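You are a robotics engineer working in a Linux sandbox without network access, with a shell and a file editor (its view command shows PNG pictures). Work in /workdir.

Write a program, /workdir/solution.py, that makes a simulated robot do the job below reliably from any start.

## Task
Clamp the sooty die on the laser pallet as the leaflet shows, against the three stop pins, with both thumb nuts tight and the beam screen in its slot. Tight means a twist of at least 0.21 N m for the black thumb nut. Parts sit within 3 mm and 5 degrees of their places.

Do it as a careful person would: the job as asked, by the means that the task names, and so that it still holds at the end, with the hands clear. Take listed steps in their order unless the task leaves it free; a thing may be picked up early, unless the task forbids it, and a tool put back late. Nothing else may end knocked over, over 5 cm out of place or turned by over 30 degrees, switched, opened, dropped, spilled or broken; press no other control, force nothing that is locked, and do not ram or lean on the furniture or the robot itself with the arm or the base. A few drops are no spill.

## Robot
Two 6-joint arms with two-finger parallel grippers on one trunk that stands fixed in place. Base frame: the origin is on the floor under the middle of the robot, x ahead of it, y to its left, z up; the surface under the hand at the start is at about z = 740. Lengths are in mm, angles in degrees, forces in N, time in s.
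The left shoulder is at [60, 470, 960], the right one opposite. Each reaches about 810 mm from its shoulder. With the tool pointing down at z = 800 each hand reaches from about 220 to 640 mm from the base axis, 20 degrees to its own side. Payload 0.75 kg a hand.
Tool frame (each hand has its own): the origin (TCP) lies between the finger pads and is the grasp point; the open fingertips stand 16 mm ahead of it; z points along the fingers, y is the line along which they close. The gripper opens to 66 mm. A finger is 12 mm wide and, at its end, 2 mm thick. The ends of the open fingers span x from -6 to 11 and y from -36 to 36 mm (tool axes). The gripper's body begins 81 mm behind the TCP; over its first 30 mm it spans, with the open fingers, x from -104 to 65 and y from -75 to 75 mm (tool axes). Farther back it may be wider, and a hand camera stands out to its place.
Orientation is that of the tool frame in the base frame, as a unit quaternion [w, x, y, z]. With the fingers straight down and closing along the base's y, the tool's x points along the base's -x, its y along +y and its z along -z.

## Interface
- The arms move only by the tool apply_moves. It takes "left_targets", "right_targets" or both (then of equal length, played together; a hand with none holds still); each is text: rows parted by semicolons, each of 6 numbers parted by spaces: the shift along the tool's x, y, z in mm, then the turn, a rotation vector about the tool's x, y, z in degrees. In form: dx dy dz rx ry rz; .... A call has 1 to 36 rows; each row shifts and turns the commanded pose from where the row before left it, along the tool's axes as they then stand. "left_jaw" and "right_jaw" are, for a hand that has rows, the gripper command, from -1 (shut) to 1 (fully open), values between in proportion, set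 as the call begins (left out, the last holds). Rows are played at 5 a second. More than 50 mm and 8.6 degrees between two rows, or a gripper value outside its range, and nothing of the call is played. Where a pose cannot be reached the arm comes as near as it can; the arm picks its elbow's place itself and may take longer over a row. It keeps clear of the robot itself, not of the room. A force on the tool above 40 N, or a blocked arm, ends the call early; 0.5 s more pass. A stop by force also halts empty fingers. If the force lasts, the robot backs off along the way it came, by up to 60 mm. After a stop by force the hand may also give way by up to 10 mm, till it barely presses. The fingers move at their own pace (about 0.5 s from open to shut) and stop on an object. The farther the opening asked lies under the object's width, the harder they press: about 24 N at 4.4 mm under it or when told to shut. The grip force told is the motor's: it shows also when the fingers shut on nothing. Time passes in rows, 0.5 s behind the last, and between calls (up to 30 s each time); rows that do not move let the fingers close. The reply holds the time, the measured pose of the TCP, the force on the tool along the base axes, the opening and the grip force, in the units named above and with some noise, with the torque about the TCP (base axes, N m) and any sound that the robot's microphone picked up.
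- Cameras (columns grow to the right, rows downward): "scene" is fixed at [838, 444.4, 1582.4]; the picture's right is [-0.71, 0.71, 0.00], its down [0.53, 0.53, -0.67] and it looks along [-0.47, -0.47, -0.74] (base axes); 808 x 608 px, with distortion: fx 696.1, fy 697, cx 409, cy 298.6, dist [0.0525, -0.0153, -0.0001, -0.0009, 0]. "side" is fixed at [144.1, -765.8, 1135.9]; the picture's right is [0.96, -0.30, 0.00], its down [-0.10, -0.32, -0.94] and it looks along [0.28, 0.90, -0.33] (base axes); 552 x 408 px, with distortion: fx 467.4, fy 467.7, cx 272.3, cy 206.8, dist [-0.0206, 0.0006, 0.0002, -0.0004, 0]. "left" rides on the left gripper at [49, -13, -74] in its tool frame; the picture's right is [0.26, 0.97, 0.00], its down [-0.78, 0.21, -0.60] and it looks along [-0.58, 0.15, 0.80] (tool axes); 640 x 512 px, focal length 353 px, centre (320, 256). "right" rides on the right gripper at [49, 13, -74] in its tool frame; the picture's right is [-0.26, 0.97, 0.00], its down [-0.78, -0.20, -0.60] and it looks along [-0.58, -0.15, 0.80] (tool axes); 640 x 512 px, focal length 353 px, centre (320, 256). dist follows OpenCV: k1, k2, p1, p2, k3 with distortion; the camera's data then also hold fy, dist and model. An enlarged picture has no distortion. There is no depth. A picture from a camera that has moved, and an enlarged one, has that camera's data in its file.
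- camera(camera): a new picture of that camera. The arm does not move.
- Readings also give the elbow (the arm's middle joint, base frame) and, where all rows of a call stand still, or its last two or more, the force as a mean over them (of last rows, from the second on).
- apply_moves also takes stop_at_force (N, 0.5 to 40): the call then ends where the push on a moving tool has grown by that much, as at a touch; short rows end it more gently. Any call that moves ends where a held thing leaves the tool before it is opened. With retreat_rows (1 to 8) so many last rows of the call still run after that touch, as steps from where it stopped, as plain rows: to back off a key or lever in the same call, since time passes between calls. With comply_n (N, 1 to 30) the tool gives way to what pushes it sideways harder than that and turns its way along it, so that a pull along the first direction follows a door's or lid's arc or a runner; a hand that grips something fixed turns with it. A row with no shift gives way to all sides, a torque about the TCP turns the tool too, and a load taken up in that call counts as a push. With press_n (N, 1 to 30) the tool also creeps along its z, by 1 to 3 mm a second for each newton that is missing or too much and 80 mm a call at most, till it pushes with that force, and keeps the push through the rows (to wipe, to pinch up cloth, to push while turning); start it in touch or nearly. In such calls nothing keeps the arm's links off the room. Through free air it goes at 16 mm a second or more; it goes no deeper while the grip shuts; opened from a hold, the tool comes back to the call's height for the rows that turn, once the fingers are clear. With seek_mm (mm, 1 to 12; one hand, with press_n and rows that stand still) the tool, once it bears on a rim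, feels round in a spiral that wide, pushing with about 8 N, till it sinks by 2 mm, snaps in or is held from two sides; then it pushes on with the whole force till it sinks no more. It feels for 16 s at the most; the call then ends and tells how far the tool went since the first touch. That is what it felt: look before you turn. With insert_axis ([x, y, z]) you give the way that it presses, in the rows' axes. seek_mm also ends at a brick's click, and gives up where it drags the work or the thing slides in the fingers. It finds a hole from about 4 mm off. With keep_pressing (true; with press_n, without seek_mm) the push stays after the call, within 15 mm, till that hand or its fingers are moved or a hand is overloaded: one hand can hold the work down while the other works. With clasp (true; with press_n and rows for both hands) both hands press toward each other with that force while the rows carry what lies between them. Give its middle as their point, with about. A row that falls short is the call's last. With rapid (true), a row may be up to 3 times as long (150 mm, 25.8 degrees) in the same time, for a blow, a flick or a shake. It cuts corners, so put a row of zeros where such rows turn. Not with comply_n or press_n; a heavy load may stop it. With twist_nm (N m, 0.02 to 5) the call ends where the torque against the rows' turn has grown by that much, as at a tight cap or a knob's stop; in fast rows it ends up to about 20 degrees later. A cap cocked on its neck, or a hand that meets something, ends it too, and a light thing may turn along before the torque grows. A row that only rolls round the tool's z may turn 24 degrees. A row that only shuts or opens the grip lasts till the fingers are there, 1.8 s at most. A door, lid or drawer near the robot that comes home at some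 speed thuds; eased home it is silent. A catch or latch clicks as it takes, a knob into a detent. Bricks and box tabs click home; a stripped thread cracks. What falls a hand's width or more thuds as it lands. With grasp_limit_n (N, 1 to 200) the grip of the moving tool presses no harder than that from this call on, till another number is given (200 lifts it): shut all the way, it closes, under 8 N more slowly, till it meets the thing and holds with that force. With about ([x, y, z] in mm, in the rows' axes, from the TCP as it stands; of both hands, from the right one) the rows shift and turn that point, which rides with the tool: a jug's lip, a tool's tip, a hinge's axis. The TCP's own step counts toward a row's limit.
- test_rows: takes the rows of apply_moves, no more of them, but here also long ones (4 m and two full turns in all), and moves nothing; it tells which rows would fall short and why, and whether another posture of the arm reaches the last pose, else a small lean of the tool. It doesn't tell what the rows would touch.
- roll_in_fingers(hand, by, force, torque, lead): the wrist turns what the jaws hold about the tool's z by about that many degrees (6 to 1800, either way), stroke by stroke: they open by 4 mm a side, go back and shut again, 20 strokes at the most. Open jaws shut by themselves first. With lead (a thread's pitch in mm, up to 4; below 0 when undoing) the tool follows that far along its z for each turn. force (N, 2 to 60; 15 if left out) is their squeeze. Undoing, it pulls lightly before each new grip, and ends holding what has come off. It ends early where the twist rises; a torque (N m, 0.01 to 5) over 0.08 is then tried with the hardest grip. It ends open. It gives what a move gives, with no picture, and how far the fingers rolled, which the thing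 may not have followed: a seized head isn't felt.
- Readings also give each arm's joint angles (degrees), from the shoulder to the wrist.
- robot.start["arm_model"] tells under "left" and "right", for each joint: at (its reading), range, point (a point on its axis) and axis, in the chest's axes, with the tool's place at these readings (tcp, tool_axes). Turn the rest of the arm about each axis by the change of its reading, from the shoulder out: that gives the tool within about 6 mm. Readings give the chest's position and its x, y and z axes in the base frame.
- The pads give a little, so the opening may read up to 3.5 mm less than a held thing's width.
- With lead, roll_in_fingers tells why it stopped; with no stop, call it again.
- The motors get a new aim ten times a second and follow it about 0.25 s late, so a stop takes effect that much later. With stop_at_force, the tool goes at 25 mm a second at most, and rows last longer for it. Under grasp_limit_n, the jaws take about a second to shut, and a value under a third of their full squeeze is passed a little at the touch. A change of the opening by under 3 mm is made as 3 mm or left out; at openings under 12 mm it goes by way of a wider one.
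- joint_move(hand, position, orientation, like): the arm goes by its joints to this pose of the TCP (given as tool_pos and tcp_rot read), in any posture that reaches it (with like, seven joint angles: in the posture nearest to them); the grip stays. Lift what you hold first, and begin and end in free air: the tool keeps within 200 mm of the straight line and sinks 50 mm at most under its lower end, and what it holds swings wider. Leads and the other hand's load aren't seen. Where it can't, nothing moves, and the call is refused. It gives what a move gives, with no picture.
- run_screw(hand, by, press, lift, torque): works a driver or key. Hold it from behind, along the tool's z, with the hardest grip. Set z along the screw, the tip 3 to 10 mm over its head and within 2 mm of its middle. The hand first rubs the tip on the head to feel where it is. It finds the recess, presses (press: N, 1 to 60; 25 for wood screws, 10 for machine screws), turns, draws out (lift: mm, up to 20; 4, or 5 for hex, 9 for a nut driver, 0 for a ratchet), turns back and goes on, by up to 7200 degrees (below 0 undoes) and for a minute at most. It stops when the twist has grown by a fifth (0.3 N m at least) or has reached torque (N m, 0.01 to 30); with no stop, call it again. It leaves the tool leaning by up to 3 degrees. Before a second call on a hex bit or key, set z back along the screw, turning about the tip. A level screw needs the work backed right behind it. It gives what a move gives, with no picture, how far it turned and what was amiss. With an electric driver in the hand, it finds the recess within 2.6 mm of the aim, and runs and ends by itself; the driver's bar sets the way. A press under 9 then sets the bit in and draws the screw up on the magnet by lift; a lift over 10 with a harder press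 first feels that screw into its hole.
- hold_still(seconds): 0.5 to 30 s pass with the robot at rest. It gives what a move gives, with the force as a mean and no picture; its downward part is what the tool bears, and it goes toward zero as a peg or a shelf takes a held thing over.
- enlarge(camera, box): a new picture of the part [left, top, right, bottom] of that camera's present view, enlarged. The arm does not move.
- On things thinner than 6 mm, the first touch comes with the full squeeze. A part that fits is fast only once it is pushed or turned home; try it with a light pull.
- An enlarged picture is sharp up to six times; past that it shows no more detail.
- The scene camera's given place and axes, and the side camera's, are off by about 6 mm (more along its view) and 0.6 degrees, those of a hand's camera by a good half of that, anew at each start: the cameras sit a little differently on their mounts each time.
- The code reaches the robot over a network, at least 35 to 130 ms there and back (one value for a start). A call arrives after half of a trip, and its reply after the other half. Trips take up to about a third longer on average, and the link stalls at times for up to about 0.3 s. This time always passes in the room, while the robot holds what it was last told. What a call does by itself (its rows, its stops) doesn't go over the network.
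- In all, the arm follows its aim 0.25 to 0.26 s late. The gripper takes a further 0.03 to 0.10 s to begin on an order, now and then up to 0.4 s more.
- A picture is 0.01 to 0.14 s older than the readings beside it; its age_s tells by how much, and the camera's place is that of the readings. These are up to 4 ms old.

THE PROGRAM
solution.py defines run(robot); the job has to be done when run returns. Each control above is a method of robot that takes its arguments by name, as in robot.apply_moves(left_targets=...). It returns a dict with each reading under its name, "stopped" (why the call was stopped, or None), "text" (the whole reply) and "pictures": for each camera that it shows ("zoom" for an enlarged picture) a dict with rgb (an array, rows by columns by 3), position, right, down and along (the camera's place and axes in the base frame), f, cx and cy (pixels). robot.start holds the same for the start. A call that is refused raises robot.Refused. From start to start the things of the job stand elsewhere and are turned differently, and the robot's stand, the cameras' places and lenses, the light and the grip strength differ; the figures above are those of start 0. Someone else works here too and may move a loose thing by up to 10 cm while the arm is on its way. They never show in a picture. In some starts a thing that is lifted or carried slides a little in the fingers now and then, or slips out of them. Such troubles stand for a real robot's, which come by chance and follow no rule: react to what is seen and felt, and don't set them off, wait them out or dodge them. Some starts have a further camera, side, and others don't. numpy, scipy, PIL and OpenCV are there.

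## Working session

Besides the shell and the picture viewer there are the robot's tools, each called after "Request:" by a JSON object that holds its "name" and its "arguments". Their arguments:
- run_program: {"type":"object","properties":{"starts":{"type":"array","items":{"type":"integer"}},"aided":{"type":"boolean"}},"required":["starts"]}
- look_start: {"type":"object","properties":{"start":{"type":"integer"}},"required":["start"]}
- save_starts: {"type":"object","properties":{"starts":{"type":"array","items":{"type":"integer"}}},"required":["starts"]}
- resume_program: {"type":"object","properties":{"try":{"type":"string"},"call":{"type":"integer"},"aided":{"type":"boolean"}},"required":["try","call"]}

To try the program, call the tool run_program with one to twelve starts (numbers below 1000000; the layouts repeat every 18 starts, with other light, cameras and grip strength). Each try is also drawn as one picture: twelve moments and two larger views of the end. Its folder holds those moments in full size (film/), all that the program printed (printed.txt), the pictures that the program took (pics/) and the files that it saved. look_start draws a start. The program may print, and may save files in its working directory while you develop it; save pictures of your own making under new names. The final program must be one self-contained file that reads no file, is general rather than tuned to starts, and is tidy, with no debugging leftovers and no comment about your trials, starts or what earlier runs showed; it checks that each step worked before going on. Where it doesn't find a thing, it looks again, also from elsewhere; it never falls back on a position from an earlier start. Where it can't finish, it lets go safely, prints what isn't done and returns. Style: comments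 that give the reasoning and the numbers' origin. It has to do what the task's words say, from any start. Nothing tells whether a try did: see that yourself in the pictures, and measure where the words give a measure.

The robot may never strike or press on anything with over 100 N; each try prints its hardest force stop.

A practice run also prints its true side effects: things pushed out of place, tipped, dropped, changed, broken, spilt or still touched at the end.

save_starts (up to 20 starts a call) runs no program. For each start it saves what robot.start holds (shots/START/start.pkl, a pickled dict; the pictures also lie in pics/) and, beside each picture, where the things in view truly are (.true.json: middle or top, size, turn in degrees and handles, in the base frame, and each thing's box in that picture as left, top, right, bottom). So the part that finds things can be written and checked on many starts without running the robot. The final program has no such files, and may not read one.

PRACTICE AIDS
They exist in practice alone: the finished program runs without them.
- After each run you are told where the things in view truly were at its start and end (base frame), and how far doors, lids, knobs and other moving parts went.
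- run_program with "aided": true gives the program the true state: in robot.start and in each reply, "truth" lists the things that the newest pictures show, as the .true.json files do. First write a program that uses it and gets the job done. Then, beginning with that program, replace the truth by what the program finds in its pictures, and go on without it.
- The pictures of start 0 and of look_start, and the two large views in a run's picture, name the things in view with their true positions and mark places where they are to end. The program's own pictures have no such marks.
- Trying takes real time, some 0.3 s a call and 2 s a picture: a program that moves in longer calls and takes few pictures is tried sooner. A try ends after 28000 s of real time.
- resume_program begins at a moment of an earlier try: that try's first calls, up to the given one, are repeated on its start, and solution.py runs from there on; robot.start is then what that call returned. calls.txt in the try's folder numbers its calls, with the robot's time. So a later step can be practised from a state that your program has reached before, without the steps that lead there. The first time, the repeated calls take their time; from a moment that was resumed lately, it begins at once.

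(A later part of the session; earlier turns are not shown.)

```bash
cd /workdir; cat src/35_site.py src/40_arm.py src/45_hand.py
```

```text
# ---------------------------------------------------------------------------
# What stands where, and how much room that leaves a hand.
# ---------------------------------------------------------------------------

def leaflet_shape():
    """The leaflet on its easel: 420 wide, leaning back by 30 degrees. Origin: amid its lower edge."""
    shape, front = Shape(3.0), unit((-0.87, 0, 0.5))
    sheet = [(1, -210, 2), (1, 210, 2), (152, 210, 264), (152, -210, 264)]
    for k in range(4):
        shape.line(sheet[k - 1], sheet[k], front, front)
    shape.solids.append(Solid([(x, y, z) for x, z in ((0, 0), (153, 265), (195, 0)) for y in (-210, 210)]))
    return shape


LEAFLET = leaflet_shape()
# Till the leaflet is found, it is taken to stand anywhere from 25 mm behind the board on.
UNSEEN_LEAFLET = [(LEAFLET, shift(100, y, TABLE_TOP)) for y in (-200, 200)]
# A heap of clothes, some 85 mm high, lies on the table past the board's right end.
CLUTTER = Shape()
CLUTTER.solids.append(Solid([(x, y, z) for x in (30, 450) for y, z in (
    (-395, TABLE_TOP), (-395, 10), (-460, 80), (-650, 80), (-650, TABLE_TOP))]))
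# The robot's own platform, in its base frame.
PLATFORM = Shape().block((-200, -640, 700), (190, 640, 835))
# The gripper behind the fingers, in the tool's frame: rail, body and wrist, and the two cameras.
GRIPPER = (Shape().block((-15, -76, -98), (28, 76, -72)).block((-35, -40, -240), (30, 40, -72))
           .block((25, -35, -125), (65, 35, -72)).block((-112, -27, -138), (-35, 27, -98)))
GRIPPER_SKIN = np.vstack([solid.skin(18) for solid in GRIPPER.solids])
FINGER_SKIN = np.vstack([solid.skin(spacing) for solid, spacing in zip(FINGERS[1].solids, (5, 8, 10))])
FINGER_SKIN[FINGER_SKIN[:, 2] > 15.9, 2] = 17.5     # the tips touch 1.5 mm sooner than they show
FINGER_TIPS = np.tile(FINGER_SKIN[:, 2] > -15, 2)


def finger_points(opening):
    return np.vstack([(FINGER_SKIN + (0, opening / 2, 0)) * (1, side, 1) for side in (1, -1)])


class Heights:
    """The height of the highest thing over each square millimetre, also widened by each of MARGINS.

    A hand that is over this map is free of everything, and so is its way straight up.
    """

    MARGINS = (1, 3, 5, 9, 20)
    CORNER, CELLS = np.array([-450, -650]), np.array([900, 1350])

    def __init__(self, things):
        z = np.full(self.CELLS, TABLE_TOP, np.float32)
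        for shape, T in things:
            for solid in shape.solids:
                self._add(z, solid, T)
        self.maps = {0: z}
        for last, margin in zip((0,) + self.MARGINS, self.MARGINS):
            kind = cv2.MORPH_ELLIPSE if margin < 10 else cv2.MORPH_RECT
            self.maps[margin] = cv2.dilate(self.maps[last], cv2.getStructuringElement(kind, (2 * (margin - last) + 1,) * 2))

    def _cells(self, points):
        return np.clip(np.rint(points[..., :2] - self.CORNER).astype(int), 0, self.CELLS - 1)

    def _add(self, z, solid, T):
        cells = self._cells(apply(T, solid.corners))
        (i0, j0), (i1, j1) = cells.min(0), cells.max(0) + 1
        x, y = np.ogrid[i0:i1, j0:j1]
        top, bottom = np.inf, -np.inf
        for n, d in zip(solid.n @ T[:3, :3].T, solid.d):
            room = d + n @ T[:3, 3] + 0.5 * norm(n[:2]) - n[0] * (x + self.CORNER[0]) - n[1] * (y + self.CORNER[1])
            if n[2] > -1e-6:
                top = np.minimum(top, room / max(n[2], 1e-6))
            else:
                bottom = np.maximum(bottom, room / n[2])
        z[i0:i1, j0:j1] = np.maximum(z[i0:i1, j0:j1], np.where(top >= bottom, top, TABLE_TOP))

    def level(self, points, margin=0):
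        cells = self._cells(np.asarray(points, float))
        return self.maps[margin][cells[..., 0], cells[..., 1]]

    def gaps(self, points, margins):
        """For each margin, how high the lowest of each set of points is over all that lies that near it."""
        cells = self._cells(points)
        index = cells[..., 0] * self.CELLS[1] + cells[..., 1]
        return np.array([(points[..., 2] - self.maps[margin].take(index)).min(-1) for margin in margins])

    def gap(self, points, margin):
        return self.gaps(points, [margin])[0]


def ground(points):
    """The level of pallet, ribs, board or table under each point."""
    x, y = points[..., 0], points[..., 1]
    on_pallet = (np.abs(x) < 62.5) & (np.abs(y) < 120)
    on_ribs = (np.abs(x - RIBS[0, 0]) < 11) & (np.abs(y[..., None] - RIBS[:, 1]).min(-1) < 20)
    on_board = (-159 < x) & (x < 74.5) & (np.abs(y) < 319.5)
    return np.select([on_pallet, on_ribs, on_board], [0, RIBS[0, 2], BOARD_TOP], TABLE_TOP)


class Part:
    def __init__(self, kind):
        self.kind, self.pose = kind, None
        self.holder = None      # the hand that has it
        self.seat = None        # the seat that it was seen in

    @property
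    def place(self):
        """Its pose now, in a hand or not."""
        return self.holder.tool @ self.holder.hold if self.holder else self.pose

    def seen_at(self, T):
        """Take in a measured pose. What is within a fit's error of resting level does rest level."""
        self.pose = self.kind.levelled(T)
        over = self.pose[2, 3] - self.kind.foot(self.pose[:3, :3]) - ground(self.pose[:3, 3])
        self.pose = shift(z=-over * (abs(over) < 2.5)) @ self.pose


class Site:
    def __init__(self):
        self.parts, self.hands = [], []
        self.clues = []         # where parts were last, that have gone missing
        self.leaflet = UNSEEN_LEAFLET
        self.chance = np.random.default_rng(0)

    def lacks(self, kind):
        return sum(seat.kind is kind for seat in SEATS) > sum(part.kind is kind for part in self.parts)

    def empty_seats(self):
        return [seat for seat in SEATS if not any(part.seat is seat for part in self.parts)]

    def record(self, part, T):
        """Note where a part was seen, and whether that is in a seat."""
        part.seen_at(T)
        part.seat = None
        part.seat = next((seat for seat in self.empty_seats() if seat.kind is part.kind and seat.holds(T)), None)
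        if part not in self.parts:
            self.parts.append(part)

    def lose(self, part):
        self.clues.append(part.place[:3, 3] * (1, 1, 0))
        self.parts.remove(part)

    def base(self):
        """The robot's base frame in the world."""
        left, right = (apply(hand.stand(), hand.shoulder) for hand in self.hands)
        return pose(rot_z(heading(left - right) - 90), (left + right) / 2) @ shift(-60, 0, -960)

    def other(self, hand):
        return self.hands[hand is self.hands[0]]

    def loose(self, without=None):
        """The parts as (shape, pose)."""
        return [(part.kind.shape, part.place) for part in self.parts if part is not without]

    def covers(self, hand, without=None):
        """What may hide something from this hand's camera, apart from pallet and board."""
        return self.loose(without) + self.other(hand).body()

    def heights(self, hand, without=None, alone=False):
        """All that this hand can run into; alone, once the other hand is out of the way."""
        return Heights((self.loose(without) if alone else self.covers(hand, without)) + self.leaflet
                       + [(FIXTURE, np.eye(4)), (CLUTTER, np.eye(4)), (PLATFORM, self.base())])
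# ---------------------------------------------------------------------------
# Moving an arm whose joints are soft and stick, and looking with its camera.
# ---------------------------------------------------------------------------

CAMERA_MOUNTS = {"left": pose(rot_vec((-31.06, -24.0, 72.35)), (49, -13, -74)),
                 "right": pose(rot_vec((-25.72, -33.28, 100.83)), (49, 13, -74))}
PICTURE = np.array([640, 512])
FULL_OPENING = 66.0


class Trouble(Exception):
    """A step went wrong in a way that a fresh look and another try may mend."""


class Hopeless(Exception):
    """The job cannot go on."""


class Arm(Chain):
    # A joint slides once its aim leads it by this much (degrees), and gravity pulls the
    # shoulder and the elbow down by SAG for each forearm's length of lever. Both are
    # first guesses from free moves; the leads are learnt anew as the arm works.
    FRICTION = np.array([0.12, 1.0, 0.4, 0.12, 0.25, 0.2])
    SAG = np.array([0, 0.8, 0.4, 0, 0, 0])
    STIFFNESS = np.array([4500.0, 3000.0])      # N mm a degree, of shoulder and elbow

    def __init__(self, robot, side):
        super().__init__(1 if side == "right" else -1)
        self.robot, self.side = robot, side
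        self.mount = CAMERA_MOUNTS[side]
        self.band, self.bias = self.FRICTION.copy(), np.zeros(6)
        self.load = 0.0                 # N that the hand carries
        self.aim_known = False
        self._read(robot.start)
        self.aim = self.q.copy()        # the joints of the commanded pose
        self.goal = self.q.copy()       # the joints at which the arm was last meant to be

    def _read(self, reply):
        self.reply = reply
        w, x, y, z = reply[self.side + "_tcp_rot"]
        self.q = self.inverse(pose(Rotation.from_quat((x, y, z, w)).as_matrix(), reply[self.side + "_tool_pos"]))
        self.opening = reply[self.side + "_gripper_width"]
        self.force = np.array(reply.get(self.side + "_mean force", reply[self.side + "_wrist_force"]))

    @property
    def tool(self):
        return self.true_pose(self.q)

    def aim_for(self, q, way):
        """The aim that takes the joints to q when they move the given ways (-1 to 1; 0 holds them)."""
        aim = q + self.bias + way * self.band - self.SAG * self.bending(q)
        elbow, _, T = self.links(q)
        aim[1:3] -= self.load * norm(T[:2, 3] - np.array([self.shoulder, elbow])[:, :2]) / self.STIFFNESS
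        aim[2] = max(aim[2], CRANK + 6)
        return aim

    def play(self, aims, opening=None, **options):
        """Command these joint aims, a row each (more where a row would be too long)."""
        rows = []
        for aim in aims:
            step = step_between(self.forward(self.aim), self.forward(aim))
            count = int(max(norm(step[:3]) / 44, norm(step[3:]) / 8, np.abs(aim - self.aim).max() / 12)) + 1
            poses = [self.forward(q) for q in np.linspace(self.aim, aim, count + 1)]
            rows += [step_between(a, b) for a, b in zip(poses, poses[1:])]
            self.aim = aim
        if opening is not None:
            options[self.side + "_jaw"] = float(np.clip(2 * opening / FULL_OPENING - 1, -1, 1))
        for first in range(0, len(rows), 36):
            text = ";".join(" ".join(f"{v:.4f}" for v in row) for row in rows[first:first + 36])
            self._read(self.robot.apply_moves(**{self.side + "_targets": text}, **options))
            if self.reply["stopped"]:
                # After a stop the robot commands the pose that it measures.
                self.aim, self.goal, self.aim_known = self.q.copy(), self.q.copy(), False
                raise Trouble(f"the {self.side} arm was stopped: {self.reply['stopped']}")

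    def reset_aim(self):
        """Rows only add to the commanded pose; a joint move, in free air, sets it outright."""
        T = self.forward(self.aim)
        x, y, z, w = Rotation.from_matrix(T[:3, :3]).as_quat().tolist()
        try:
            self._read(self.robot.joint_move(hand=self.side, position=T[:3, 3].tolist(), orientation=[w, x, y, z],
                                             like=list(self.reply[self.side + "_joint angles"])))
            self.aim_known = True
        except self.robot.Refused:
            pass

    def follow(self, path, rest=True, learn=True, **options):
        """Take the joints along path, a row for each point, each joint led the way it has to go."""
        aims, before, way = [], self.q, np.zeros(6)
        for q in path:
            # A change under 0.04 degrees is lost in the readings' rounding.
            way = np.clip((q - before) / 0.12, -1, 1) * (np.abs(q - before) > 0.04)
            aims.append(self.aim_for(q, way))
            before = q
        start, self.goal = self.q, path[-1]
        if rest:
            # Left leading, shoulder and elbow would creep on by up to 0.4 mm a second.
            aims += [aims[-1]] * 2 + [self.aim_for(self.goal, way * (1, 0, 0, 1, 1, 1))]
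        self.play(aims, **options)
        if learn:
            # With the wrist nearly straight, its two rolls can't be told apart.
            telling = (np.abs(way) > 0.7) & ((abs(self.q[4]) > 20) | (np.arange(6) < 3))
            miss = np.clip(self.goal - self.q, -0.6, 0.6) * telling
            self.bias = np.clip(self.bias + 0.3 * miss, -2 * self.FRICTION, 2 * self.FRICTION)
            self.band = np.clip(self.band + 0.15 * miss * way, 0.6 * self.FRICTION, 1.4 * self.FRICTION)

    def line(self, here, there, pace):
        """The joints along a straight line between two world poses, pace mm apart at most."""
        step, path = step_between(here, there), []
        for share in np.linspace(0, 1, int(max(norm(step[:3]) / pace, norm(step[3:]) / 7)) + 2)[1:]:
            T = stepped(here, step * share)
            path.append(self.joints_for(T))
        return path

    def glide(self, T, pace=30.0, **options):
        self.follow(self.line(self.true_pose(self.goal), T, pace), **options)

    def settle(self, T, point, across, height=1.5, turn=0.8, tries=8):
        """Bring the tool to T, till that point of its frame is within so many mm of its place."""
        for _ in range(tries):
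            miss = apply(self.tool, point) - apply(T, point)
            angle = norm(step_between(T, self.tool)[3:])
            note("settle", self.side, miss, angle, self.joints_for(T) - self.q)
            if norm(miss[:2]) < across and abs(miss[2]) < height and angle < turn:
                return True
            self.follow([self.joints_for(T)])
        return False

    def grip(self, opening):
        self.play([self.aim] * 2, opening)

    def look(self, at=None, size=None):
        """A picture from the hand's camera; enlarged on a ball of that size round a world point."""
        if at is None:
            picture = self.robot.camera(camera=self.side)["pictures"][self.side]
        else:
            p = apply(inv(self.tool @ self.mount), at)
            span = np.clip(353 * size / p[2], PICTURE[1] / 6, PICTURE[1]) * PICTURE / PICTURE[1]
            corner = np.clip(353 * p[:2] / p[2] + PICTURE / 2 - span / 2, 0, PICTURE - span)
            box = [int(v) for v in (*corner, *(corner + span))]
            picture = self.robot.enlarge(camera=self.side, box=box)["pictures"]["zoom"]
        view = View(picture)
        # The picture's own pose is given more finely than the tool's reading, and is newer.
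        view.q = self.q = self.inverse(view.stated @ inv(CAMERA_MOUNTS[self.side]))
        view.camera = self.tool @ self.mount
        view.fingers = [(shape, inv(self.mount) @ shift(y=side * self.opening / 2)) for side, shape in FINGERS.items()]
        return view

    def calibrate(self, view, target, others):
        """Correct the arm's model by where the picture shows the target. Tells if it could."""
        doubt = self.move_on(view.q)
        T = self.true_pose(view.q)
        view.camera = T @ self.mount
        fit = fit_edges([view], target, np.eye(4), (3, 3, 3, 1, 1, 1), others, T, (6, 3, 2))
        if doubt.max() > 2 or fit.share < 0.6:
            fit = locate([view], target, np.eye(4), np.clip(doubt, [2] * 3 + [0.5] * 3, [12] * 3 + [3] * 3), others, T)
        good = fit.share > 0.55 and fit.count > 60
        note("calibrate", self.side, fit.share, fit.count, step_between(T, inv(fit.pose) @ T), doubt)
        if good:
            self.learn(inv(fit.pose) @ T, fit.spread)
            view.camera = self.true_pose(view.q) @ self.mount
        return good

    def find_fingers(self):
        """The camera sits up to 10 mm off its stated place; the fingertips in its picture show where."""
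        self.grip(36)
        view = self.look(apply(self.tool, (0, 0, 8)), 70)
        view.camera, view.fingers = CAMERA_MOUNTS[self.side], []
        fit = locate([view], fingertip_outline(self.opening), np.eye(4), (4, 4, 5, 0.3, 0.3, 0.3), pivot=view.camera)
        note("fingers", self.side, fit.share, fit.count, fit.pose[:3, 3])
        if fit.share > 0.8:
            self.mount = inv(fit.pose) @ view.camera
        return fit.share > 0.8
# ---------------------------------------------------------------------------
# Getting about: what a pose costs an arm, ways over things, places to look from.
# ---------------------------------------------------------------------------

# Readings within which poses are planned: the joints' ranges less what the aims lead by. The
# elbow stays well bent and the wrist off straight, where small moves take large joint travel.
LOWEST = np.array([-100, -60, 34, -110, 12, -168])
HIGHEST = np.array([170, 67, 150, 110, 120, 168])
# Where the hand's camera sees a thing best: amid the half of its picture that the fingers leave free.
SIGHT = unit((0, -0.38, 1))
OVER_LOOSE_PARTS = 60       # the screen in its rails reaches up to 50, a standing post to 33


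def strain(q):
    """0 well inside the joints' ranges, up to 3 for each joint near an end, infinite outside."""
    spare = np.minimum(q - LOWEST, HIGHEST - q) / (10, 6, 14, 15, 12, 15)
    return np.where(spare < 0, np.inf, 3 * np.clip(1 - spare, 0, 1) ** 2).sum(-1)


class Hand(Arm):
    def __init__(self, robot, side, site):
        super().__init__(robot, side)
        self.site = site
        self.part, self.hold = None, None       # what it holds, and that part's pose in the tool's frame
        self.width = 0.0                        # of that part, between the pads
        self.parked = False
        self.parking = self.inverse(pose(pointing_down(0), (290, -430 * self.sign, 1010)))

    def body(self):
        """Fingers, gripper and forearm as (shape, world pose)."""
        elbow, wrist, _ = self.links(self.q + self._offsets(self.q, self.state))
        forearm = Shape().block((-45, -45, 0), (45, 45, FOREARM))
        return ([(shape, self.tool @ shift(y=side * self.opening / 2)) for side, shape in FINGERS.items()]
                + [(GRIPPER, self.tool), (forearm, self.stand() @ pose(shortest_turn(UP, wrist - elbow), elbow))])

    def outward(self, point):
        return heading(point - apply(self.stand(), self.shoulder))

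    def cloud(self, laden=True):
        """Points all over the hand and what it holds, in the tool's frame."""
        held = [apply(self.hold, self.part.kind.skin)] if self.part and laden else []
        return np.vstack([GRIPPER_SKIN, finger_points(self.opening)[::3], finger_points(FULL_OPENING)[::3], *held])

    def travel(self, T, opening=None):
        """Straight up, across by the joints 20 mm clear of everything, and straight down to T."""
        heights, cloud, start = self.site.heights(self, self.part), self.cloud(), self.true_pose(self.goal)
        for level in range(OVER_LOOSE_PARTS, 330, 25):
            ends = [shift(z=max(level - apply(E, cloud)[:, 2].min(), 0)) @ E for E in (start, T)]
            first, last = (self.joints_for(E) for E in ends)
            count = int(max(np.abs(last - first).max() / 6, norm(step_between(*ends)[:3]) / 40)) + 1
            # Short first and last steps keep the arm, which trails its aim, from cutting the corners.
            swing = [first + (last - first) * k / count for k in (0, 0.3, *range(1, count), count - 0.3, count)]
            if heights.gap(apply(np.array([self.true_pose(q) for q in swing]), cloud), 20).min() > 20:
                break
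        else:
            raise Trouble(f"the {self.side} hand finds no free way")
        self.parked = False
        self.follow(self.line(start, ends[0], 25)[:-1] + swing + self.line(ends[1], T, 20), opening=opening)

    def park(self):
        """Wait high up on its own side, out of the other hand's way."""
        if not self.parked:
            self.travel(self.true_pose(self.parking))
            if not self.aim_known:
                self.reset_aim()
            self.parked = True

    def look_from(self, point, distance=250, tilt=15, roll=0, facing=None):
        """Go where the camera sees the point, as near to the wished distance and angles as there is room.

        facing is the heading in which to look; left out, it is outward from the shoulder.
        """
        facing = self.outward(point) if facing is None else facing
        poses, costs = [], []
        for farther, lean, turn, swing in itertools.product(
                (0, 40, 80, 130), (-15, 0, 15, 30, 45), (-60, -30, 0, 30, 60), (-60, -30, 0, 30, 60)):
            R = pointing_down(facing + swing, lean, roll + turn)
            poses.append(pose(R, point - R @ apply(self.mount, SIGHT * (distance + farther))))
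            costs.append(farther / 30 + abs(lean - tilt) / 12 + abs(turn) / 25 + abs(swing) / 20)
        poses = np.array(poses)
        costs = costs + strain(self.joints_for(poses))
        points = apply(poses, self.cloud())
        too_low = points[..., 2].min(1) < OVER_LOOSE_PARTS + 20
        costs[too_low | (self.site.heights(self, self.part).gap(points, 20) < 30)] = np.inf
        if np.isinf(costs.min()):
            raise Trouble(f"the {self.side} hand finds no place to look from")
        self.travel(poses[costs.argmin()])

    def take_view(self, target=FIXTURE):
        """A picture, and by it a new correction of the arm's model."""
        view = self.look()
        view.calibrated = self.calibrate(view, target, self.site.covers(self))
        return view

    def find_pallet(self):
        """Search a picture for the pallet, wherever it may be, and tie the arm's model to it."""
        view = self.look()
        turns = [rot_z(a) for a in range(-20, 21, 4)]
        places = grid(np.arange(-150, 151, 6), np.arange(-210, 211, 6), (-20, 0, 20))
        found = best_poses(scan(view, PALLET, turns, places, 3, 120), turns, places, 15, 5)
        fit = max((locate([view], FIXTURE, T, (8, 8, 14, 3, 3, 3), tries=2) for _, T in found),
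                  key=lambda fit: fit.merit)
        note("pallet", self.side, fit.share, fit.count, step_between(np.eye(4), fit.pose))
        # The true pose has over 0.8 of its edge points on edges, false ones 0.6 at most.
        if fit.share < 0.7 or fit.count < 150:
            return False
        self.move_on(view.q)
        self.learn(inv(fit.pose) @ self.tool, np.diag([2.0] * 3 + [0.5] * 3) ** 2)
        return True

    def get_ready(self):
        """Learn where the camera, the pallet and the joints truly are. Gives the pictures taken."""
        fingers_seen = False
        for y, roll in ((0, 0), (100, 30), (-100, -30), (0, 60), (0, -60)):
            self.look_from(np.array([0.0, y, 0.0]), 330, 5, roll)
            fingers_seen = fingers_seen or self.find_fingers()
            self.grip(FULL_OPENING)
            if fingers_seen and self.find_pallet():
                break
        else:
            raise Hopeless(f"the {self.side} hand's camera does not find the pallet")
        # Rolls and leans that differ widely tell the joints' offsets apart.
        views = []
        for distance, tilt, roll in ((280, 10, 0), (240, 20, -70), (240, 5, 70), (230, 35, 0)):
            self.look_from(np.zeros(3), distance, tilt, roll)
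            views.append(self.take_view())
        return views
```

```bash
cd /workdir; cat src/50_find.py src/60_plan.py
```

```text
# ---------------------------------------------------------------------------
# Finding things: colours and edges in a wide picture suggest where a part may
# be, and an enlarged picture of that place decides.
# ---------------------------------------------------------------------------

def find_leaflet(views):
    """The leaflet's pose, from its outline in all these pictures, or None."""
    turns = [rot_z(a) for a in range(-24, 25, 3)]
    places = grid(np.arange(85, 230, 5), np.arange(-240, 241, 6), [TABLE_TOP])
    scores = sum(scan(view, LEAFLET, turns, places, 3, 50) for view in views)
    fit = max((fit_edges(views, LEAFLET, T, (6, 6, 1, 0.3, 1, 3), [(FIXTURE, np.eye(4))], reaches=(10, 6, 3, 2))
               for _, T in best_poses(scores, turns, places, 12, 5)), key=lambda fit: fit.count)
    return fit.pose if fit.share > 0.7 and fit.count > 250 else None


def coloured(view, kind):
    """The pixels that have this kind's colour."""
    values = wrap(view.hsv[..., 0]), view.hsv[..., 1], view.hsv[..., 2]
    return np.all([(low <= v) & (v <= high) for v, (low, high) in zip(values, kind.colour)], 0)


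def suggest(view, kind, around, radius):
    """The likeliest places of such a part within radius of a point: (score, poses), the best first."""
    mask = coloured(view, kind) & view.clear
    step, blur = (3, 2) if kind.half.max() < 30 else (4, 3)
    pixels = grid(np.arange(0, view.size[0], step), np.arange(0, view.size[1], step))[:, :2].astype(int)
    # A part's middle lies well inside its colour, and there are edges round about.
    inside = cv2.blur(mask.astype(np.float32), (9, 9)) > 0.6
    edged = cv2.blur(view.edges(blur).max(0), (int(3.5 * kind.half.max()),) * 2) > 30
    pixels = pixels[(inside & edged)[pixels[:, 1], pixels[:, 0]]]
    pixels = pixels[norm((view.on_level(pixels, 0) - around)[:, :2]) < radius]
    rated = []
    for rest in kind.rests if len(pixels) else ():
        height = kind.foot(rest)
        places = view.on_level(pixels, BOARD_TOP + height)
        places = view.on_level(pixels, (TABLE_TOP if rest is LEANING else ground(places)[:, None]) + height)
        turns = kind.headings(rest, step / kind.half.max() / DEG)
        for score, T in best_poses(scan(view, kind.shape, turns, places, blur), turns, places, 8, 6):
            body = view.cover([(kind.shape, T)]) & view.clear
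            rated.append((score * min(1.3 * mask[body].sum() / max(body.sum(), 1), 1), T))
    groups = []
    for score, T in sorted(rated, key=lambda item: -item[0]):
        group = next((g for g in groups if norm(g[1][0][:3, 3] - T[:3, 3]) < kind.half.max()), None)
        if group is None:
            groups.append((score, [T]))
        elif score > 0.65 * group[0]:
            group[1].append(T)
    return groups


def variants(view, kind, T):
    """Poses that a wide picture can't tell from T: turned over, or on the next level along the sight."""
    eye, found = view.camera[:3, 3], []
    for turn in (AS_FITTED, rot_z(180), rot_x(180), rot_y(180)):
        R = T[:3, :3] @ turn
        for level in (0, RIBS[0, 2], BOARD_TOP, TABLE_TOP):
            p = eye + (T[:3, 3] - eye) * (level + kind.foot(R) - eye[2]) / (T[2, 3] - eye[2])
            feet = apply(pose(R, p), kind.corners)
            new = all(max(kind.difference(pose(R, p), other)) > 1 for other in found)
            if new and level in ground(np.vstack([p, feet[feet[:, 2] < level + 3]])):
                found.append(pose(R, p))
    return found


def in_full_view(view, kind, T):
    """Whether next to none of the part is cut off by the picture's border or the fingers."""
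    return view.sees(apply(T, kind.skin)).mean() > 0.9


def confirm(view, zoom, kind, poses, others):
    """The pose, of these and their variants, that fits the enlarged picture best."""
    fits = []
    for T in (variant for T in poses[:4] for variant in variants(view, kind, T)):
        doubt, upright = ((4, 4, 0.6, 1, 1, 8) if is_level(T[:3, :3]) else (4, 4, 4, 6, 6, 8)), pose(None, T[:3, 3])
        near = fit_edges([view], kind.shape, T, doubt, others, upright, (4, 2)).pose
        fits.append(fit_edges([zoom], kind.shape, near, doubt, others, upright, (10, 5, 2), T))
    best = max(fits, key=lambda fit: fit.merit, default=Fit(poses[0]))
    if 0.25 < best.share < 0.7:
        # Half a match: the part may lean on something, or be turned otherwise than it seemed.
        starts = [fit.pose for fit in sorted(fits, key=lambda fit: -fit.share)[:2]] + poses[:3]
        freer = max((locate([zoom], kind.shape, T, (3, 3, 4, 10, 10, 10), others, pose(None, T[:3, 3]), 2)
                     for T in starts), key=lambda fit: fit.merit)
        if freer.share > best.share + 0.2:
            return freer
    return best
# ---------------------------------------------------------------------------
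# Planning: which hand takes which part how, and whether it has to be set down
# on the way, to be turned over or to reach the other hand.
# ---------------------------------------------------------------------------

PAD = 4.0           # the pads' middle, along the tool's x
PLAY = 8.0          # the least that the fingers open beyond a part's width
STEEPEST = 62       # degrees of lean; beyond that the gripper's body is lower than its fingertips
DETOUR = 5.0        # the cost of setting a part down and taking it again


class Grasp:
    """The tool's pose in a part's frame, the width between the pads, and what speaks against it."""

    def __init__(self, tool, width, cost=0.0):
        self.tool, self.width, self.cost = tool, width, cost


def grasps(kind, width, places, depths, tilts, across=AS_FITTED, cost=0.0, pad=PAD):
    """Grasps that close along the y of across, with each place so deep along the tool's z."""
    found = []
    for place, depth, tilt in itertools.product(places, depths, tilts):
        tool = pose(across @ pointing_down(0, tilt), place) @ shift(-pad, 0, -depth)
        if GRIPPER.distance(apply(inv(tool), kind.skin)).min() > 8:
            # A deep hold near the part's middle is the surest.
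            found.append(Grasp(tool, width, cost + (depth - depths[0]) / 6 + abs(place[0]) / kind.half[0]))
    return found


SLIGHT, ALL_ROUND = (-10, 0, 10, 20, 30, 40), range(-140, 141, 10)
OVER_THE_EDGE = (-130, -90, -50, -45, -40, 40, 45, 50, 90, 130)
GRASPS = {
    PIN: grasps(PIN, 16, [(0, 0, 8)], (10, 15), ALL_ROUND),
    POST: grasps(POST, 18, [(0, 0, 6)], (10, 14), ALL_ROUND),
    # A nut on its head has its rim at the ground: only the pads' lowest corners get at that.
    NUT: (grasps(NUT, 29.5, [(0, 0, 2)], (12, 15), ALL_ROUND)
          + grasps(NUT, 29.5, [(0, 0, 1)], [15], (-140, -135, -130), cost=1, pad=6.5)),
    BAR: (grasps(BAR, 12, grid((-16, -8, 0, 8, 16), [0], [5]), (11, 14), SLIGHT)
          + grasps(BAR, 12, [(0, 0, 0)], [14], OVER_THE_EDGE, cost=1)
          + grasps(BAR, 44, [(0, 0, 0)], [18], OVER_THE_EDGE + (0,), rot_z(90), 1)
          + grasps(BAR, 21, [(0, 0, 0)], [14], SLIGHT, ON_SIDE, 1)),
    DIE: (grasps(DIE, 48, [(0, 0, 0)], (11, 13), SLIGHT)
          + grasps(DIE, 48, [(0, 0, 0)], [12], OVER_THE_EDGE, cost=2)
          + grasps(DIE, 18, [(0, 0, 0)], [12], OVER_THE_EDGE + (0,), ON_SIDE, 2)),
    STRAP: [grasp for way in (AS_FITTED, rot_z(180)) for grasp in
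            grasps(STRAP, 24, grid((-10, 0, 10, 20), [0]), (12, 15), SLIGHT, way)
            + grasps(STRAP, 24, [(0, 0, 0)], [15], OVER_THE_EDGE, way, 2)
            + grasps(STRAP, 12, [(0, 0, 0)], [12], OVER_THE_EDGE + (0,), way @ ON_SIDE, 2)],
    SCREEN: grasps(SCREEN, 6, grid(range(-45, 46, 15), [0], [22]), [8], range(-10, 61, 10)),
}


def room_costs(heights, tools, width):
    """What it costs that fingers and gripper come close to something at each of these tool poses."""
    fingers = np.vstack([finger_points(width + PLAY), finger_points(width)[FINGER_TIPS]])
    gaps = heights.gaps(apply(tools.astype(np.float32), fingers.astype(np.float32)), (0, 1, 3, 5))
    body = heights.gaps(apply(tools.astype(np.float32), GRIPPER_SKIN.astype(np.float32)), (5, 9, 20))
    # A settled tool is within a millimetre or so of its place, a moving one within three.
    costs = np.clip(3 - gaps[0], 0, 3) / 2 + (gaps[1:] < 0.5).T @ (8, 2, 0.5) + (body[1:] < 8).T @ (8, 2)
    return np.where((gaps[0] < 0.5) | (body[0] < 4), np.inf, costs)


def reach_costs(hand, heights, kind, T, choices):
    """For each grasp: its least cost on a part at T, and which of the poses alike to T gives that."""
    alike = T @ kind.turns
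    tools = alike[None] @ np.array([grasp.tool for grasp in choices])[:, None]
    lean = np.arccos(np.clip(-tools[..., 2, 2], -1, 1)) / DEG
    # Fingers that close along a slope would push the part into the ground.
    sloping = np.abs(tools[..., 2, 1]) > np.abs(tools[..., 2, 1]).min(1, keepdims=True) + 0.1
    costs = np.where((lean > STEEPEST) | sloping, np.inf, (lean / 30) ** 2)
    for rise, weight in ((0, 1.0), (60, 0.5)):
        open_ = np.isfinite(costs)
        if open_.any():
            costs[open_] += weight * strain(hand.joints_for(shift(z=rise) @ tools[open_]))
    widths = np.array([grasp.width for grasp in choices])[:, None]
    for width in np.unique(widths):
        open_ = np.isfinite(costs) & (widths == width)
        if open_.any():
            costs[open_] += room_costs(heights, tools[open_], width)
    return costs.min(1), alike[costs.argmin(1)]


def blindness(hand, choices):
    """A camera that looks along a part's axis sees neither how it leans nor its foot."""
    eyes = np.array([apply(grasp.tool, hand.mount[:3, 3]) for grasp in choices])
    return 6.0 * (norm(eyes[:, :2]) < np.tan(18 * DEG) * np.abs(eyes[:, 2]))


def resting_places(heights, kind):
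    """Ways to set such a part down on free spots of the board, the spots 70 mm apart or more."""
    places = np.vstack([grid((-100, -112, -124), range(-180, 301, 10)), grid((-40, -15, 10), range(-290, 291, 10))])
    found = []
    for R in (R for rest in kind.rests if rest is not LEANING for R in kind.headings(rest, 30)):
        T = kind.levelled(pose(R, (0, 0, BOARD_TOP + kind.foot(R))))
        skin = apply(T, kind.skin)
        near, wide = (heights.level(places[:, None] + skin, margin).max(1) > BOARD_TOP + 1 for margin in (9, 20))
        overhung = heights.level(places[:, None] + skin * 0.6).min(1) < BOARD_TOP - 1
        spots = []
        # The roomy spots first, and of those the ones that both hands reach.
        for k in np.argsort(500 * wide + norm(places - (-150, 0, 0))):
            if not (near[k] or overhung[k]) and all(norm(places[k] - spot) > 70 for spot in spots):
                spots.append(places[k])
        found += [shift(*spot) @ T for spot in spots]
    return found


def tippiness(kind, T):
    """Its height at T against its least width."""
    return kind.foot(T[:3, :3]) / kind.half[np.abs(T[2, :3]) < 0.5].min()


def meeting_place(site):
    """Where one hand passes the screen to the other: upright between the shoulders, over all else."""
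    return site.base() @ pose(rot_z(90), (390, 0, 900))


class Move:
    """A hand takes a part at start and brings it to end, which is a pose alike to the seat's."""

    def __init__(self, cost, hand, part, grasp, start, end, seat):
        self.cost, self.hand, self.part, self.grasp = cost, hand, part, grasp
        self.start, self.end, self.seat = start, end, seat


def plan(site, part, seat, detours, whim):
    """The first move on the part's cheapest way to the seat, or with no seat to any free spot.

    whim shakes the costs, so that a try that went wrong is not simply repeated.
    """
    kind, holder = part.kind, part.holder
    choices = GRASPS[kind] + ([Grasp(inv(holder.hold), holder.width)] if holder else [])
    own = np.array([grasp.cost for grasp in choices])
    meeting = meeting_place(site)
    offered = holder and kind is SCREEN and norm(part.place[:3, 3] - meeting[:3, 3]) < 30
    maps = [site.heights(hand, part, alone=not offered or hand is holder) for hand in site.hands]
    stops = [seat.pose if seat else part.place]
    if detours and kind is SCREEN:
        # The screen is too thin to stand by itself: it changes hands in the air, or goes back in its rails.
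        stops.append(meeting if seat else SCREEN_RAILS)
    elif detours:
        stops += [T for T in resting_places(maps[0], kind) if seat or norm(T[:3, 3] - stops[0][:3, 3]) > 70]
    takes, leaves = [], []
    for hand, heights in zip(site.hands, maps):
        cost, poses = reach_costs(hand, heights, kind, kind.levelled(part.place), choices)
        if holder:
            cost[:-1] += 0 if offered and hand is not holder else np.inf
            cost[-1] = 0 if hand is holder else np.inf
        takes.append((cost + own + whim * site.chance.random(len(own)), poses))
        leaves.append([reach_costs(hand, heights, kind, T, choices) for T in stops])
        leaves[-1][0][0][:] += blindness(hand, choices) if seat else np.inf
        if stops[-1] is meeting:
            # There each hand keeps to its own side of the screen's middle.
            cost, poses = leaves[-1][-1]
            points = apply(inv(meeting) @ poses @ np.array([grasp.tool for grasp in choices]), hand.cloud(False))
            cost[((hand.sign * points[..., 0]).max(1) > -20) | bool(offered)] = np.inf

    # Indexed by hand, stop and grasp. Each round allows one more stop on the way.
    costs = np.array([[cost for cost, _ in at] for at in leaves])
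    tolls = np.array([0] + [DETOUR + (kind is not SCREEN) * tippiness(kind, T) for T in stops[1:]])
    onward = np.where(tolls > 0, np.inf, 0) if seat else tolls
    for _ in range(3 if seat else 0):
        finish = (costs + onward[:, None]).min(1, keepdims=True)
        onward[1:] = ((costs + own + finish).min((0, 2)) + tolls)[1:]
    total = np.array([cost for cost, _ in takes])[:, None] + costs + onward[:, None]
    h, s, g = np.unravel_index(total.argmin(), total.shape)
    if np.isinf(total[h, s, g]):
        return None
    goal = seat if s == 0 else None if stops[s] is meeting else Seat(kind, stops[s], 16 * (kind is SCREEN))
    return Move(total[h, s, g], site.hands[h], part, choices[g], takes[h][1][g], leaves[h][s][1][g], goal)


def in_the_way(part, seat):
    """Whether a loose part lies in this seat or over it."""
    column = Heights([(seat.kind.shape, seat.pose)])
    return not part.holder and column.level(apply(part.pose, part.kind.skin), 3).max() > TABLE_TOP


def next_move(site, seat, whim):
    """The next move towards filling this seat, with whichever part comes cheapest, or None."""
    loose = [part for part in site.parts if not part.seat]
    first = ([part for part in loose if part.holder]
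             or [part for part in loose if norm(part.pose[:2, 3]) < 180 and in_the_way(part, seat)])
    if first and first[0].kind is not seat.kind:
        return plan(site, first[0], None, True, whim)
    parts = first[:1] or [part for part in loose if part.kind is seat.kind]
    for detours in (False, True):
        moves = [plan(site, part, seat, detours, whim) for part in parts]
        best = min(filter(None, moves), key=lambda move: move.cost, default=None)
        if best and (detours or best.cost < 2 * DETOUR):
            return best
    # No grasp has room: move the nearest neighbour away.
    spots = np.array([seat.pose[:3, 3]] + [part.place[:3, 3] for part in parts])
    apart = lambda part: norm(spots - part.place[:3, 3]).min()
    near = sorted((part for part in loose if part not in parts and apart(part) < 110), key=apart)
    held = [part for part in parts if part.holder]
    return next(filter(None, (plan(site, part, None, True, whim) for part in held or near)), None)
```

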